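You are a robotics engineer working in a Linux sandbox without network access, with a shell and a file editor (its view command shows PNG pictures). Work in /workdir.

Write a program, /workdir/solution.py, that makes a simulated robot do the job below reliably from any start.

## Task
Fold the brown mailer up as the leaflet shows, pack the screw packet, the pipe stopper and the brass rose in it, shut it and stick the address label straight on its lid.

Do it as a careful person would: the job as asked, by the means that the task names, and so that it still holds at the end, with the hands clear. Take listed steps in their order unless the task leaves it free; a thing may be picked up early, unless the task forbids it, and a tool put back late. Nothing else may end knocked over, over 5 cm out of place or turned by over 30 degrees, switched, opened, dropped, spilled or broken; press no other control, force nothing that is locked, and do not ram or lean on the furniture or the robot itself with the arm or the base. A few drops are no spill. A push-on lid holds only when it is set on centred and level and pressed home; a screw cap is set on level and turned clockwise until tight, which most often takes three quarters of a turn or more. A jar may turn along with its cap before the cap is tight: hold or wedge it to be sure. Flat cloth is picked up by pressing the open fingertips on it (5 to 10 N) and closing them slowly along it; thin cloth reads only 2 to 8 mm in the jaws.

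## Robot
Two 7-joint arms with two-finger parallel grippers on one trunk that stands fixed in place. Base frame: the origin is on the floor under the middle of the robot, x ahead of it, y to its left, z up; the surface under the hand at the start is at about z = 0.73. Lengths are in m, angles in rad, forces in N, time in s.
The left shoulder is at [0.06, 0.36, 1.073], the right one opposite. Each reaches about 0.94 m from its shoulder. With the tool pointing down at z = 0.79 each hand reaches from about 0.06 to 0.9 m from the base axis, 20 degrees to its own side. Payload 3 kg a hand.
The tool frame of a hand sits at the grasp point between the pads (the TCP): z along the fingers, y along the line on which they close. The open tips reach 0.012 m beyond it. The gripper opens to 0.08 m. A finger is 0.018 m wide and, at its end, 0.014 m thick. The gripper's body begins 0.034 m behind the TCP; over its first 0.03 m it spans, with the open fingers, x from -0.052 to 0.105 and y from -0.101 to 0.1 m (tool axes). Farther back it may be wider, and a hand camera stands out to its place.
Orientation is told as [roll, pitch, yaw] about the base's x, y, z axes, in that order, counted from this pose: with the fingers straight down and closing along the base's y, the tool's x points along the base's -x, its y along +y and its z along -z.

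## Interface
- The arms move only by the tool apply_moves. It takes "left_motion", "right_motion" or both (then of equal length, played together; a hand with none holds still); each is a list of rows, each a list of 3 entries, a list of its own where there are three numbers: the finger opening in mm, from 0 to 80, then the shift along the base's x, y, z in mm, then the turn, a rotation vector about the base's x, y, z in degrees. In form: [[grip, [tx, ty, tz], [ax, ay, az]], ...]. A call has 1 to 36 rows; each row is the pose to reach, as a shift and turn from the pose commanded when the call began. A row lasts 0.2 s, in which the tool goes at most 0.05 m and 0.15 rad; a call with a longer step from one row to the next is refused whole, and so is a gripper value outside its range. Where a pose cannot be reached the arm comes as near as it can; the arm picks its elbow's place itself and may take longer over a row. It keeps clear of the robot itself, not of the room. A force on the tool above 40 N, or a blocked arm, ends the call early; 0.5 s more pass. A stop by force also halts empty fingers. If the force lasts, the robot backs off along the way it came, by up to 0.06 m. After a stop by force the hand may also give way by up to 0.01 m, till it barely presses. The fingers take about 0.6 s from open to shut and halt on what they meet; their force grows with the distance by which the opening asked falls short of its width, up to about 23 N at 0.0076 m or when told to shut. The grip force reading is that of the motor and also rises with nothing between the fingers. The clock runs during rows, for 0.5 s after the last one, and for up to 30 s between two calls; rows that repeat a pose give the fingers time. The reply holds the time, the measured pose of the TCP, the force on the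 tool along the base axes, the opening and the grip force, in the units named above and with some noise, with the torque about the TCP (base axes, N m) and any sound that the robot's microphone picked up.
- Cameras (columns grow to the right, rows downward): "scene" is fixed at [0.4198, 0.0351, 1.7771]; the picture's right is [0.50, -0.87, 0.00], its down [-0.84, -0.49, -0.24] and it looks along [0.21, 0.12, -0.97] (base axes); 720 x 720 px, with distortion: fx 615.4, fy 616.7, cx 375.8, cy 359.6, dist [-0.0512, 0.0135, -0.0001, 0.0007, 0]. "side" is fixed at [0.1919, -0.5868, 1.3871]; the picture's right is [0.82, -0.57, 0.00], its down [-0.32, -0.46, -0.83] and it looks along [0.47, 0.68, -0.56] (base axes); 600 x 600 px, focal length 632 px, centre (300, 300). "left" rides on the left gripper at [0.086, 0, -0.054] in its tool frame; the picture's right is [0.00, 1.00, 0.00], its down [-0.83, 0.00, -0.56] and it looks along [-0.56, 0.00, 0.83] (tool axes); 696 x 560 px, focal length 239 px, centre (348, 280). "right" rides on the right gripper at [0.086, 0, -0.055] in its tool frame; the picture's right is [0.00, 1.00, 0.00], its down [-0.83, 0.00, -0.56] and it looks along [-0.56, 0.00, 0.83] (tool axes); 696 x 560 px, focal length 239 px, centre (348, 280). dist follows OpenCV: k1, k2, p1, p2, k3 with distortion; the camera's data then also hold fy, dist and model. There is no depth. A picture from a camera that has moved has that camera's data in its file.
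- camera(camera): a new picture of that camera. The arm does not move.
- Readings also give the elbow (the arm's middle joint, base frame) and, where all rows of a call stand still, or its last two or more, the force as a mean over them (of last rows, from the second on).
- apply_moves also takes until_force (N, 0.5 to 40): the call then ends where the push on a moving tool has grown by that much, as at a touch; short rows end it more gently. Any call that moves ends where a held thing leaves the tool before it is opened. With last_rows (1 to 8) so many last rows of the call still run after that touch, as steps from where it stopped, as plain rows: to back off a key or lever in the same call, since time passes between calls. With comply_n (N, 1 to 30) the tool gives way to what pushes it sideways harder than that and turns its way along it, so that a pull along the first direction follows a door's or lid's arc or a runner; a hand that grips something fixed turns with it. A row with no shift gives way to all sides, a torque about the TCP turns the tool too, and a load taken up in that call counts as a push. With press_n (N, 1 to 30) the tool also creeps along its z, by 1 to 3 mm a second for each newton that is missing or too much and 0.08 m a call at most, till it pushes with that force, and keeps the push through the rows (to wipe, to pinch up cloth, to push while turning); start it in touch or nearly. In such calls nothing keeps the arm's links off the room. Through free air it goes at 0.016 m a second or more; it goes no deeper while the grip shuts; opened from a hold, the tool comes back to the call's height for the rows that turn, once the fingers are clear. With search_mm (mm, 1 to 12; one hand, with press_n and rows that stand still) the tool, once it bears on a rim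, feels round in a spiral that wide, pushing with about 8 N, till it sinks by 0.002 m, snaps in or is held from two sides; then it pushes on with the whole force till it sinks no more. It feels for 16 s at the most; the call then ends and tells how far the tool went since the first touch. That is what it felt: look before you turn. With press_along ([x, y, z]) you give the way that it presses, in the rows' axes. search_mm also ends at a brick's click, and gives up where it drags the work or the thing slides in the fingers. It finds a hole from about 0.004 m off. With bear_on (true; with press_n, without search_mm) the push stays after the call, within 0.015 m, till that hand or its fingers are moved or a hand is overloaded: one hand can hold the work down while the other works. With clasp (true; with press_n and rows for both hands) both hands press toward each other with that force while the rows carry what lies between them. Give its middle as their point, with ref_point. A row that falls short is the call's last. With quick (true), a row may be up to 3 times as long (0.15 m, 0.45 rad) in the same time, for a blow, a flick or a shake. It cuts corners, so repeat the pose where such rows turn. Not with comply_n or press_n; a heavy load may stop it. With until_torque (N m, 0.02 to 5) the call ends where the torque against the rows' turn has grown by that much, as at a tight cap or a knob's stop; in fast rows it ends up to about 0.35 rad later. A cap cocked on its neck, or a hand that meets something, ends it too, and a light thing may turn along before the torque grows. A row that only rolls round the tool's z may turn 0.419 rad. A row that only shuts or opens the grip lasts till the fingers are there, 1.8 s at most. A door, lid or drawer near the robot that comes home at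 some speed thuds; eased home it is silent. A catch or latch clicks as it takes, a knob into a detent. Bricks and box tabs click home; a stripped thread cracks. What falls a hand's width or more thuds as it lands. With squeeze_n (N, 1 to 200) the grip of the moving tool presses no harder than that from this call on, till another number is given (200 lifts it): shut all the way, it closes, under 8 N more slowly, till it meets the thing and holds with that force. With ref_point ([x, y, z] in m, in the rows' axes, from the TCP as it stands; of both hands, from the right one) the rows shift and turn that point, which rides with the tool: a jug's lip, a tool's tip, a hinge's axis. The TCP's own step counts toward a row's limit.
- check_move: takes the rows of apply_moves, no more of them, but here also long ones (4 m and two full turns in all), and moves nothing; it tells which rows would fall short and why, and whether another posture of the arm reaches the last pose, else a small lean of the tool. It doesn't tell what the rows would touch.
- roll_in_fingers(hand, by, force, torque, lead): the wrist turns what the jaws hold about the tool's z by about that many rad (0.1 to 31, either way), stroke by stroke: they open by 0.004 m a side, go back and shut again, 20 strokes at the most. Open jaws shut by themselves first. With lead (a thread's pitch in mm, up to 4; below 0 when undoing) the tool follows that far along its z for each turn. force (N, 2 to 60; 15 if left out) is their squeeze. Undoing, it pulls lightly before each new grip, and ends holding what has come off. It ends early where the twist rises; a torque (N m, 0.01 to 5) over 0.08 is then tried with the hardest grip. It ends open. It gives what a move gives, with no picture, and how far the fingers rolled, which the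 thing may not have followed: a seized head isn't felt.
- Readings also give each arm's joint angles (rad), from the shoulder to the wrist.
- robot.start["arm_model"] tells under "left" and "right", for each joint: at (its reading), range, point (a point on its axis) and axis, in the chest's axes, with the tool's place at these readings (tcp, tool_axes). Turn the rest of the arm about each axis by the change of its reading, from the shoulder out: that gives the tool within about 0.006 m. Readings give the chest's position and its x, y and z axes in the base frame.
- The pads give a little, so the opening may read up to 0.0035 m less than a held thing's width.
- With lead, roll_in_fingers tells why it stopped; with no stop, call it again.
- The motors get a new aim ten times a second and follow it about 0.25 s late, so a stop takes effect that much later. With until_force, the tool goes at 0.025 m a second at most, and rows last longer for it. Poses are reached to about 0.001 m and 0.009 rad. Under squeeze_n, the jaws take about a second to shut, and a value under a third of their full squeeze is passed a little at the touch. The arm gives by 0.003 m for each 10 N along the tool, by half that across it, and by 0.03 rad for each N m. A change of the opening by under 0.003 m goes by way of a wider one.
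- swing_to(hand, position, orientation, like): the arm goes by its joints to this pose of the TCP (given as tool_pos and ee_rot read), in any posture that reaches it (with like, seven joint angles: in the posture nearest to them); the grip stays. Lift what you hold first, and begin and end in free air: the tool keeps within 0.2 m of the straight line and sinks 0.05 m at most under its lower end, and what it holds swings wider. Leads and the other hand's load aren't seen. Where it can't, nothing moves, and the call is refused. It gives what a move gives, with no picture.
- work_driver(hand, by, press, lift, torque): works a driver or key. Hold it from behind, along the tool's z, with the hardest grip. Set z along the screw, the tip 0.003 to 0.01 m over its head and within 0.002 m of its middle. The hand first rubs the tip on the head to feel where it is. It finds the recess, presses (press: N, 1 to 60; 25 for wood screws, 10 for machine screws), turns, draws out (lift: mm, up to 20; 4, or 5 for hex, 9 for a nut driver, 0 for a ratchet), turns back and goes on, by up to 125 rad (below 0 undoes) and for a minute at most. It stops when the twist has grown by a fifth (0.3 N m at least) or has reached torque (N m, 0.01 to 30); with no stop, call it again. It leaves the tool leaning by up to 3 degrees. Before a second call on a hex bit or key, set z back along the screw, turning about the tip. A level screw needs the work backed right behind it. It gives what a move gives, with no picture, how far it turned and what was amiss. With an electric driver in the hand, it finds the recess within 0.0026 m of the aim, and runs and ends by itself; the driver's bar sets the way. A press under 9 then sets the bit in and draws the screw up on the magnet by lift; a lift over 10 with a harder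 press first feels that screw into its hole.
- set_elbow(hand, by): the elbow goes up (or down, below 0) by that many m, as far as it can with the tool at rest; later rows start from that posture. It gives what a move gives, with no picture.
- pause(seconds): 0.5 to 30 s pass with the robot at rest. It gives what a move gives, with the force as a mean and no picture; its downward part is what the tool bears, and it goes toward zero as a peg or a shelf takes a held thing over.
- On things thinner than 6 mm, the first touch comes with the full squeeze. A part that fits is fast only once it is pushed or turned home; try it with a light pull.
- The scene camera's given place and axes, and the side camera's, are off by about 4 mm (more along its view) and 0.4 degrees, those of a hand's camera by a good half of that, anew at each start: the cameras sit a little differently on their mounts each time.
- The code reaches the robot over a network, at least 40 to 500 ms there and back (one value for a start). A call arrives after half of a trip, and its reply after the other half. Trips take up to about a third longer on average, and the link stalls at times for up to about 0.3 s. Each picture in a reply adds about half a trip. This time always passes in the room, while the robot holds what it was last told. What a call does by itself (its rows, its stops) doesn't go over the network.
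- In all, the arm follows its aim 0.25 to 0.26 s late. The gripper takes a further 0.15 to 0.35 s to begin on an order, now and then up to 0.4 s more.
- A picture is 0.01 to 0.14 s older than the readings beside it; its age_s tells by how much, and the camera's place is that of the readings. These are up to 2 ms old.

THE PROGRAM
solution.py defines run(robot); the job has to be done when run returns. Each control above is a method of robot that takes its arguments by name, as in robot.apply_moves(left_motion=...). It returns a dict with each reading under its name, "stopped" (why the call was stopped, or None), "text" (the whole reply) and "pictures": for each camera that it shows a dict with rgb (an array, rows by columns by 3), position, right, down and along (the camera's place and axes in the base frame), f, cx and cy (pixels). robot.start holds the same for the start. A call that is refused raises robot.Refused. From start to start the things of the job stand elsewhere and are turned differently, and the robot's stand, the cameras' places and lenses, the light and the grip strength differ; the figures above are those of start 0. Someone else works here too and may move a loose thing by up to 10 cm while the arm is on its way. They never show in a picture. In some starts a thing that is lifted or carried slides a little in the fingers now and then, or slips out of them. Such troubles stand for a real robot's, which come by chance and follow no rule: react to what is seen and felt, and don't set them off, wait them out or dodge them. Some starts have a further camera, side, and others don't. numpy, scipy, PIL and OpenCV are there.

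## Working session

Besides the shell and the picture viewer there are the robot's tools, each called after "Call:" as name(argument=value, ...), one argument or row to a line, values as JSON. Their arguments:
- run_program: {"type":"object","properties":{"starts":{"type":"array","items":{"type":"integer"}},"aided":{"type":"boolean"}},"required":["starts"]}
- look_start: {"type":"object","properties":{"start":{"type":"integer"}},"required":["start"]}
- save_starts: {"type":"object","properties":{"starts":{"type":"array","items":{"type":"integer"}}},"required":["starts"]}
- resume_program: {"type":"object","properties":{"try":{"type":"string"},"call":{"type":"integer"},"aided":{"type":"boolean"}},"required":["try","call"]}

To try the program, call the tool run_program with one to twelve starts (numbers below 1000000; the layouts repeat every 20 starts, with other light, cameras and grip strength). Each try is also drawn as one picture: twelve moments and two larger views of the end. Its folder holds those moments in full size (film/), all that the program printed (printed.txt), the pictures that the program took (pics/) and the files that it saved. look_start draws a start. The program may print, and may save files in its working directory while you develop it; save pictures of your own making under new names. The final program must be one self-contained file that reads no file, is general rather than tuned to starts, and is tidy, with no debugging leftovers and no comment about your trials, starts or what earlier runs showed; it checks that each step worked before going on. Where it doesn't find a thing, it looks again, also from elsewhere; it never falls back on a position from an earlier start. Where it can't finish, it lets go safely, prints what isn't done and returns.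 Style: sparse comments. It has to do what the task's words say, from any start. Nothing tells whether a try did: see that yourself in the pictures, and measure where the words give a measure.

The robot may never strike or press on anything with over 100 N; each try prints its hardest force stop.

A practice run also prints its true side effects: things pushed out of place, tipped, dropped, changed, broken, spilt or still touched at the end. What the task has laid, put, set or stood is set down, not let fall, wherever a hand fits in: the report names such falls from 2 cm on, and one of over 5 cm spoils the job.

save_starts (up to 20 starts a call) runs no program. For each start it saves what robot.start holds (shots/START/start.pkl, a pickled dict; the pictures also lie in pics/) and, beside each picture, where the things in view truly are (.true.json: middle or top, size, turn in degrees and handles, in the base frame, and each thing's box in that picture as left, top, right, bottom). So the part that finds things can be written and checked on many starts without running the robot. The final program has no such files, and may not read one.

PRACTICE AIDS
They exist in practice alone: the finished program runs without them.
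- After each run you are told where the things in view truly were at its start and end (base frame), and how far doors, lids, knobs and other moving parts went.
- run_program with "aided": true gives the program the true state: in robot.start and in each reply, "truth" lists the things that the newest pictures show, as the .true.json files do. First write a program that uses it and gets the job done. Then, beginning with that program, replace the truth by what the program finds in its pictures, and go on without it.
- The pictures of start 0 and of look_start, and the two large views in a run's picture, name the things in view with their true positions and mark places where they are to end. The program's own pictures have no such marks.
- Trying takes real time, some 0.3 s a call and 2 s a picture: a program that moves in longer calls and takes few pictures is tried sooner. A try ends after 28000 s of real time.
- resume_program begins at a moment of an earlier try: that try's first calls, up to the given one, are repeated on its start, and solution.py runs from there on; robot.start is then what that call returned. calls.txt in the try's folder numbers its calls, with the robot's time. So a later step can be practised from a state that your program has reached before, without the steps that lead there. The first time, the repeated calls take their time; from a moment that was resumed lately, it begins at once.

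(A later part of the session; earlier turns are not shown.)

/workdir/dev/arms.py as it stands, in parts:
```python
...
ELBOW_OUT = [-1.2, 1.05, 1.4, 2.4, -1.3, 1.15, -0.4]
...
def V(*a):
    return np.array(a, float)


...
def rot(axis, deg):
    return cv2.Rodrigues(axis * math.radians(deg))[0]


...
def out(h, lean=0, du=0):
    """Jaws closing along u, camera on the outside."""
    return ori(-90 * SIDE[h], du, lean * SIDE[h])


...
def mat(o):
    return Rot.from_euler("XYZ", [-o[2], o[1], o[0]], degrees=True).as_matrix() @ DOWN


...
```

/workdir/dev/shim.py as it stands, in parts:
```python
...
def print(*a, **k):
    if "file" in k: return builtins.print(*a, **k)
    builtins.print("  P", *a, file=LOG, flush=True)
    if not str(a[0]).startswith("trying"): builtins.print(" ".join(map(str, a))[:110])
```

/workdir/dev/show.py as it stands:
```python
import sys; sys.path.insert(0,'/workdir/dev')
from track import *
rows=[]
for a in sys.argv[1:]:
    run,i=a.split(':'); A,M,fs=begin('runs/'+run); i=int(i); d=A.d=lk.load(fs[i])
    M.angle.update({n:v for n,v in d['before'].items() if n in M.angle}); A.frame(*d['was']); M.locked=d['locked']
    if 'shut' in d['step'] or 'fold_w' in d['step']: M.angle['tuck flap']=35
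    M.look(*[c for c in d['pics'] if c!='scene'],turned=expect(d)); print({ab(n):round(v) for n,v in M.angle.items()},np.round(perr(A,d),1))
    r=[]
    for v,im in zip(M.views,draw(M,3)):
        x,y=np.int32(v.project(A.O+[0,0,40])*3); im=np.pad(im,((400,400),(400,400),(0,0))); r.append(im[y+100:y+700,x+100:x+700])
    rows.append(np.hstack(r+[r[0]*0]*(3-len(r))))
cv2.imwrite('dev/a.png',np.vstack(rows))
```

```bash
cd /workdir && export OMP_NUM_THREADS=1 && cat > /tmp/c.py <<'E'
import sys; sys.path.insert(0,'/workdir/dev')
from replay import *; import ik
globals().update(G)
for L in ((443,-340),(443,-290),(490,-421)):
  for lean,side in ((35,0),(28,0),(24,0),(20,0),(15,0),(30,20),(30,-20)):
    q=np.array(ELBOW_OUT); R=rot(Y,-lean)@rot(X,side)@mat(out('right')); o=''
    for back in (60,20,0):
        p=(V(L[0]-13,L[1]-6,817)-R[:,2]*(12+back))/1000; q,e=ik.ik('right',q,p,R,40); o+=f' e{e*1000:.0f} q4={q[3]:.2f}'
    print(L,lean,side,o,np.round(q,1))
print(ik.M['right']['range'])
E
python3 /tmp/c.py; for s in 41 43 57 42; do grep -A8 -m1 '^stick_label$' runs/081_start$s/moves.txt | grep '^take' | sed 's/|l [^|]*//' | cut -c1-150; done
```

```text
(443, -340) 35 0  e0 q4=3.02 e0 q4=2.91 e0 q4=2.85 [-1.7  0.8  1.3  2.8 -2.5  0.6  0.2]
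(443, -340) 28 0  e0 q4=2.98 e0 q4=2.87 e0 q4=2.81 [-1.7  0.7  1.3  2.8 -2.2  0.5  0.1]
(443, -340) 24 0  e0 q4=2.96 e0 q4=2.85 e0 q4=2.78 [-1.6  0.6  1.3  2.8 -2.1  0.4 -0. ]
(443, -340) 20 0  e0 q4=2.93 e0 q4=2.83 e0 q4=2.76 [-1.6  0.5  1.3  2.8 -1.9  0.3 -0.1]
(443, -340) 15 0  e0 q4=2.89 e0 q4=2.82 e0 q4=2.76 [-1.4  0.3  1.1  2.8 -1.7  0.2 -0.3]
(443, -340) 30 20  e0 q4=2.90 e0 q4=2.79 e0 q4=2.74 [-1.8  1.   1.1  2.7 -2.2  0.3 -0.4]
(443, -340) 30 -20  e0 q4=2.97 e0 q4=2.88 e0 q4=2.82 [-1.4  0.3  1.4  2.8 -2.   0.7  0.4]
(443, -290) 35 0  e0 q4=3.02 e0 q4=2.91 e0 q4=2.84 [-1.5  0.7  1.4  2.8 -2.4  0.7  0.3]
(443, -290) 28 0  e0 q4=2.97 e0 q4=2.86 e0 q4=2.80 [-1.5  0.7  1.3  2.8 -2.2  0.6  0.2]
(443, -290) 24 0  e0 q4=2.94 e0 q4=2.84 e0 q4=2.77 [-1.5  0.6  1.3  2.8 -2.1  0.5  0.1]
(443, -290) 20 0  e0 q4=2.91 e0 q4=2.82 e0 q4=2.75 [-1.4  0.5  1.3  2.8 -1.9  0.4  0.1]
(443, -290) 15 0  e0 q4=2.87 e0 q4=2.80 e0 q4=2.75 [-1.2  0.3  1.1  2.7 -1.6  0.3 -0.1]
(443, -290) 30 20  e0 q4=2.91 e0 q4=2.81 e0 q4=2.75 [-1.7  1.   1.1  2.8 -2.3  0.4 -0.2]
(443, -290) 30 -20  e0 q4=2.91 e0 q4=2.84 e0 q4=2.78 [-1.   0.2  1.2  2.8 -1.9  0.7  0.4]
(490, -421) 35 0  e0 q4=2.82 e0 q4=2.71 e0 q4=2.66 [-1.8  0.8  1.2  2.7 -2.4  0.5 -0.1]
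(490, -421) 28 0  e0 q4=2.80 e0 q4=2.68 e0 q4=2.62 [-1.7  0.7  1.1  2.6 -2.2  0.3 -0.1]
(490, -421) 24 0  e0 q4=2.79 e0 q4=2.66 e0 q4=2.60 [-1.5  0.5  1.   2.6 -2.   0.2 -0.2]
(490, -421) 20 0  e0 q4=2.77 e0 q4=2.67 e0 q4=2.59 [-1.3  0.4  0.9  2.6 -1.8  0.1 -0.3]
(490, -421) 15 0  e0 q4=2.73 e0 q4=2.68 e0 q4=2.65 [-1.2  0.3  0.7  2.7 -1.3  0.1 -0.7]
(490, -421) 30 20  e0 q4=2.80 e0 q4=2.71 e0 q4=2.66 [-1.3  0.5  0.6  2.7 -1.3 -0.3 -1.1]
(490, -421) 30 -20  e0 q4=2.85 e0 q4=2.74 e0 q4=2.67 [-1.3  0.3  1.   2.7 -2.2  0.5  0.3]
[[-2.86234, 2.86234], [-1.72788, 1.72788], [-2.86234, 2.86234], [0.10472, 3.03687], [-2.86234, 2.86234], [-0.57596, 3.12414], [-3.64774, 2.07694]]
take_label:729 t795 c2 |R [-24.7,-277.1,117.8] d[-3,0,-26] F[0,0,0] w30 e1.39 q2.8,-2.0,0.1,0.3 right hand out of reach, approached as far as the arm 
take_label:729 t708 c2 |R [11.4,-301.8,91.8] d[-2,-1,0] F[0,1,0] w30 e1.23 q2.7,-2.3,0.6,-0.3
take_label:732 t709 c2 |R [22.7,-302.5,74.2] d[-1,-1,1] F[0,0,0] w30 e1.22 q2.7,-2.4,0.6,-0.2
take_label:733 t713 c2 |R [21.5,-302.5,76.8] d[0,-1,-2] F[-3,-2,9] w5 e1.22 q2.7,-2.4,0.6,-0.2
take_label:734 t714 c2 |R [21.1,-303.5,97.8] d[0,0,0] F[-1,1,1] w0 e1.24 q2.7,-2.3,0.6,-0.3 stopped in row 3 (right hand): the held thing left the too
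take_label:729 t683 c2 |R [7.1,-278.2,91.0] d[0,0,0] F[0,0,0] w30 e1.24 q2.6,-2.3,0.6,-0.1 stops so far: 1, the hardest at 43 N
take_label:732 t685 c2 |R [19.4,-279.8,74.4] d[-1,0,1] F[0,0,0] w30 e1.23 q2.5,-2.3,0.6,-0.1 stops so far: 1, the hardest at 43 N
take_label:733 t688 c2 |R [19.2,-279.7,78.1] d[-1,0,-3] F[0,-2,8] w3 e1.23 q2.5,-2.3,0.6,-0.1 stops so far: 1, the hardest at 43 N
take_label:734 t690 c2 |R [18.3,-279.4,119.3] d[0,-1,1] F[0,0,0] w0 e1.27 q2.6,-2.1,0.6,-0.2 stops so far: 1, the hardest at 43 N
take_label:729 t627 c2 |R [-5.7,-313.3,90.9] d[0,1,0] F[0,0,0] w30 e1.21 q2.4,-2.2,0.5,-0.4
take_label:732 t629 c2 |R [6.8,-313.7,74.3] d[-1,1,1] F[0,1,1] w30 e1.20 q2.4,-2.2,0.5,-0.4
take_label:733 t632 c2 |R [6.7,-313.6,74.7] d[-1,1,0] F[0,0,0] w0 e1.20 q2.4,-2.2,0.5,-0.4
take_label:734 t633 c2 |R [6.0,-311.6,119.4] d[0,-1,1] F[0,-1,0] w0 e1.24 q2.4,-2.0,0.5,-0.4
```

```bash
cd /workdir && export OMP_NUM_THREADS=1 && cat > /tmp/c.py <<'E'
import sys; sys.path.insert(0,'/workdir/dev')
from replay import *; import ik
globals().update(G)
for h,L in (('right',(443,-340)),('right',(443,-290)),('left',(443,-340)),('left',(490,-421)),('left',(493,-340)),('left',(543,-440))):
  for lean,side in ((35,25),(35,35),(35,45),(35,-35),(35,-45)) if h=='right' else ((35,0),(45,0),(35,-15)):
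    q=np.array(ELBOW_OUT); R=rot(Y,-lean)@rot(X,-side)@mat(out(h)); o=''
    for back in (50,20,0):
        p=(V(L[0]-13,L[1]-6,817)-R[:,2]*(12+back))/1000; q,e=ik.ik(h,q,p,R,40); o+=f' e{e*1000:.0f} q4={q[3]:.2f}'
    print(h,L,lean,side,np.round(-R[:,2],1),o,np.round(q,1))
E
python3 /tmp/c.py; grep -A4 -m1 '^stick_label$' runs/081_start41/moves.txt | tail -3| cut -c1-520;  grep -A9 -m1 '^stick_label$' runs/081_start55/moves.txt | grep ^take | sed 's/|l [^|]*//'| cut -c1-420
```

```text
right (443, -340) 35 25 [-0.5  0.4  0.7]  e0 q4=2.96 e0 q4=2.89 e0 q4=2.82 [-1.1  0.2  1.2  2.8 -2.   0.8  0.6]
right (443, -340) 35 35 [-0.5  0.6  0.7]  e0 q4=2.87 e0 q4=2.82 e0 q4=2.79 [-0.5  0.2  0.8  2.8 -1.8  0.9  0.5]
right (443, -340) 35 45 [-0.4  0.7  0.6]  e0 q4=2.77 e0 q4=2.75 e0 q4=2.73 [-0.1  0.2  0.5  2.7 -1.6  1.   0.5]
right (443, -340) 35 -35 [-0.5 -0.6  0.7]  e0 q4=2.74 e0 q4=2.76 e3 q4=2.76 [-1.1  0.6  0.5  2.8 -1.3 -0.6 -1.2]
right (443, -340) 35 -45 [-0.4 -0.7  0.6]  e20 q4=2.50 e12 q4=2.53 e8 q4=2.54 [-1.2  0.8  0.5  2.5 -1.9 -0.6 -0.8]
right (443, -290) 35 25 [-0.5  0.4  0.7]  e0 q4=2.89 e0 q4=2.83 e0 q4=2.78 [-0.7  0.2  1.   2.8 -1.8  0.7  0.6]
right (443, -290) 35 35 [-0.5  0.6  0.7]  e0 q4=2.79 e0 q4=2.76 e0 q4=2.74 [-0.2  0.2  0.6  2.7 -1.6  0.9  0.5]
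right (443, -290) 35 45 [-0.4  0.7  0.6]  e0 q4=2.68 e0 q4=2.67 e0 q4=2.66 [ 0.1  0.2  0.5  2.7 -1.4  1.1  0.5]
right (443, -290) 35 -35 [-0.5 -0.6  0.7]  e0 q4=2.81 e0 q4=2.74 e0 q4=2.70 [-1.8  1.2  1.   2.7 -2.2  0.2 -0.7]
right (443, -290) 35 -45 [-0.4 -0.7  0.6]  e8 q4=2.66 e3 q4=2.68 e2 q4=2.68 [-1.1  0.8  0.5  2.7 -1.5 -0.6 -1.1]
left (443, -340) 35 0 [-0.6 -0.   0.8]  e0 q4=1.27 e0 q4=1.22 e0 q4=1.19 [ 1.1  1.   0.1  1.2 -0.9  0.9  0.2]
left (443, -340) 45 0 [-0.7 -0.   0.7]  e0 q4=1.33 e0 q4=1.27 e0 q4=1.23 [ 1.3  1.  -0.2  1.2 -0.9  0.8  0.3]
left (443, -340) 35 -15 [-0.6 -0.3  0.8]  e1 q4=0.48 e0 q4=0.54 e0 q4=0.55 [ 1.3  1.4 -0.2  0.6 -0.5  1.3 -0.1]
left (490, -421) 35 0 [-0.6 -0.   0.8]  e225 q4=0.36 e46 q4=1.08 e53 q4=0.10 [ 1.   1.7 -0.5  0.1 -0.   1.6 -0.3]
left (490, -421) 45 0 [-0.7 -0.   0.7]  e19 q4=0.23 e36 q4=0.67 e148 q4=0.83 [ 1.5  1.4 -0.7  0.8 -0.   0.8 -0.1]
left (490, -421) 35 -15 [-0.6 -0.3  0.8]  e197 q4=0.37 e158 q4=3.04 e143 q4=0.10 [ 1.2  1.7 -0.6  0.1  0.   1.5 -0.3]
left (493, -340) 35 0 [-0.6 -0.   0.8]  e0 q4=1.15 e0 q4=1.09 e0 q4=1.04 [ 1.1  1.1  0.1  1.  -0.8  0.9  0. ]
left (493, -340) 45 0 [-0.7 -0.   0.7]  e0 q4=1.21 e0 q4=1.14 e0 q4=1.09 [ 1.2  1.1 -0.1  1.1 -0.9  0.8  0.2]
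left (493, -340) 35 -15 [-0.6 -0.3  0.8]  e16 q4=0.12 e27 q4=0.51 e36 q4=0.51 [ 1.4  1.4 -0.6  0.5 -0.1  1.3 -0.2]
left (543, -440) 35 0 [-0.6 -0.   0.8]  e95 q4=0.10 e124 q4=0.30 e105 q4=1.49 [ 1.5  1.  -0.5  1.5 -0.   0.6 -0.3]
left (543, -440) 45 0 [-0.7 -0.   0.7]  e63 q4=1.92 e236 q4=0.99 e79 q4=2.90 [ 2.3  0.6 -0.7  2.9  0.  -0.2 -0.3]
left (543, -440) 35 -15 [-0.6 -0.3  0.8]  e1062 q4=0.10 e1047 q4=0.10 e1038 q4=0.10 [ 2.9 -1.7 -2.9  0.1 -2.9 -0.6  2.1]
take_label:729 t795 c2 |l [22.9,202.4,149.4] d[1,-1,1] F[0,-1,0] w80 |R [-24.7,-277.1,117.8] d[-3,0,-26] F[0,0,0] w30 e1.39 q2.8,-2.0,0.1,0.3 right hand out of reach, approached as far as the arm can: row 4 (row 4: the arm can't take that pose from this posture; short by 0.006 m and 0.035 rad) stops so far: 1, the hardest at 44 N
  P trying again: a pose was out of reach
back_out:225 t797 c2 |L [23.2,202.0,197.1] d[0,0,-1] F[0,0,0] w80 e1.28 q2.4,-1.0,1.1,-0.4 |r [-24.5,-277.4,117.8] d[-4,0,-26] F[0,0,1] w30 stops so far: 1, the hardest at 44 N
take_label:729 t770 c2 |R [-35.1,-307.8,106.0] d[-5,0,-15] F[0,0,-1] w30 e1.37 q3.0,0.6,-0.6,-1.8 right hand out of reach, approached as far as the arm can: row 6 (row 6: joint 4, 6 at its end (1 is at the shoulder); short by 0.013 m and 0.087 rad)
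take_label:732 t772 c2 |R [-24.8,-308.3,88.4] d[-4,0,-13] F[0,-1,1] w30 e1.37 q3.0,0.3,-0.6,-1.5
take_label:733 t776 c2 |R [-24.8,-308.6,88.3] d[-4,1,-13] F[0,0,0] w0 e1.37 q3.0,0.3,-0.6,-1.5
take_label:734 t777 c2 |R [-25.8,-307.5,133.4] d[-3,-1,-13] F[-1,0,0] w0 e1.39 q3.0,0.6,-0.4,-1.8
```

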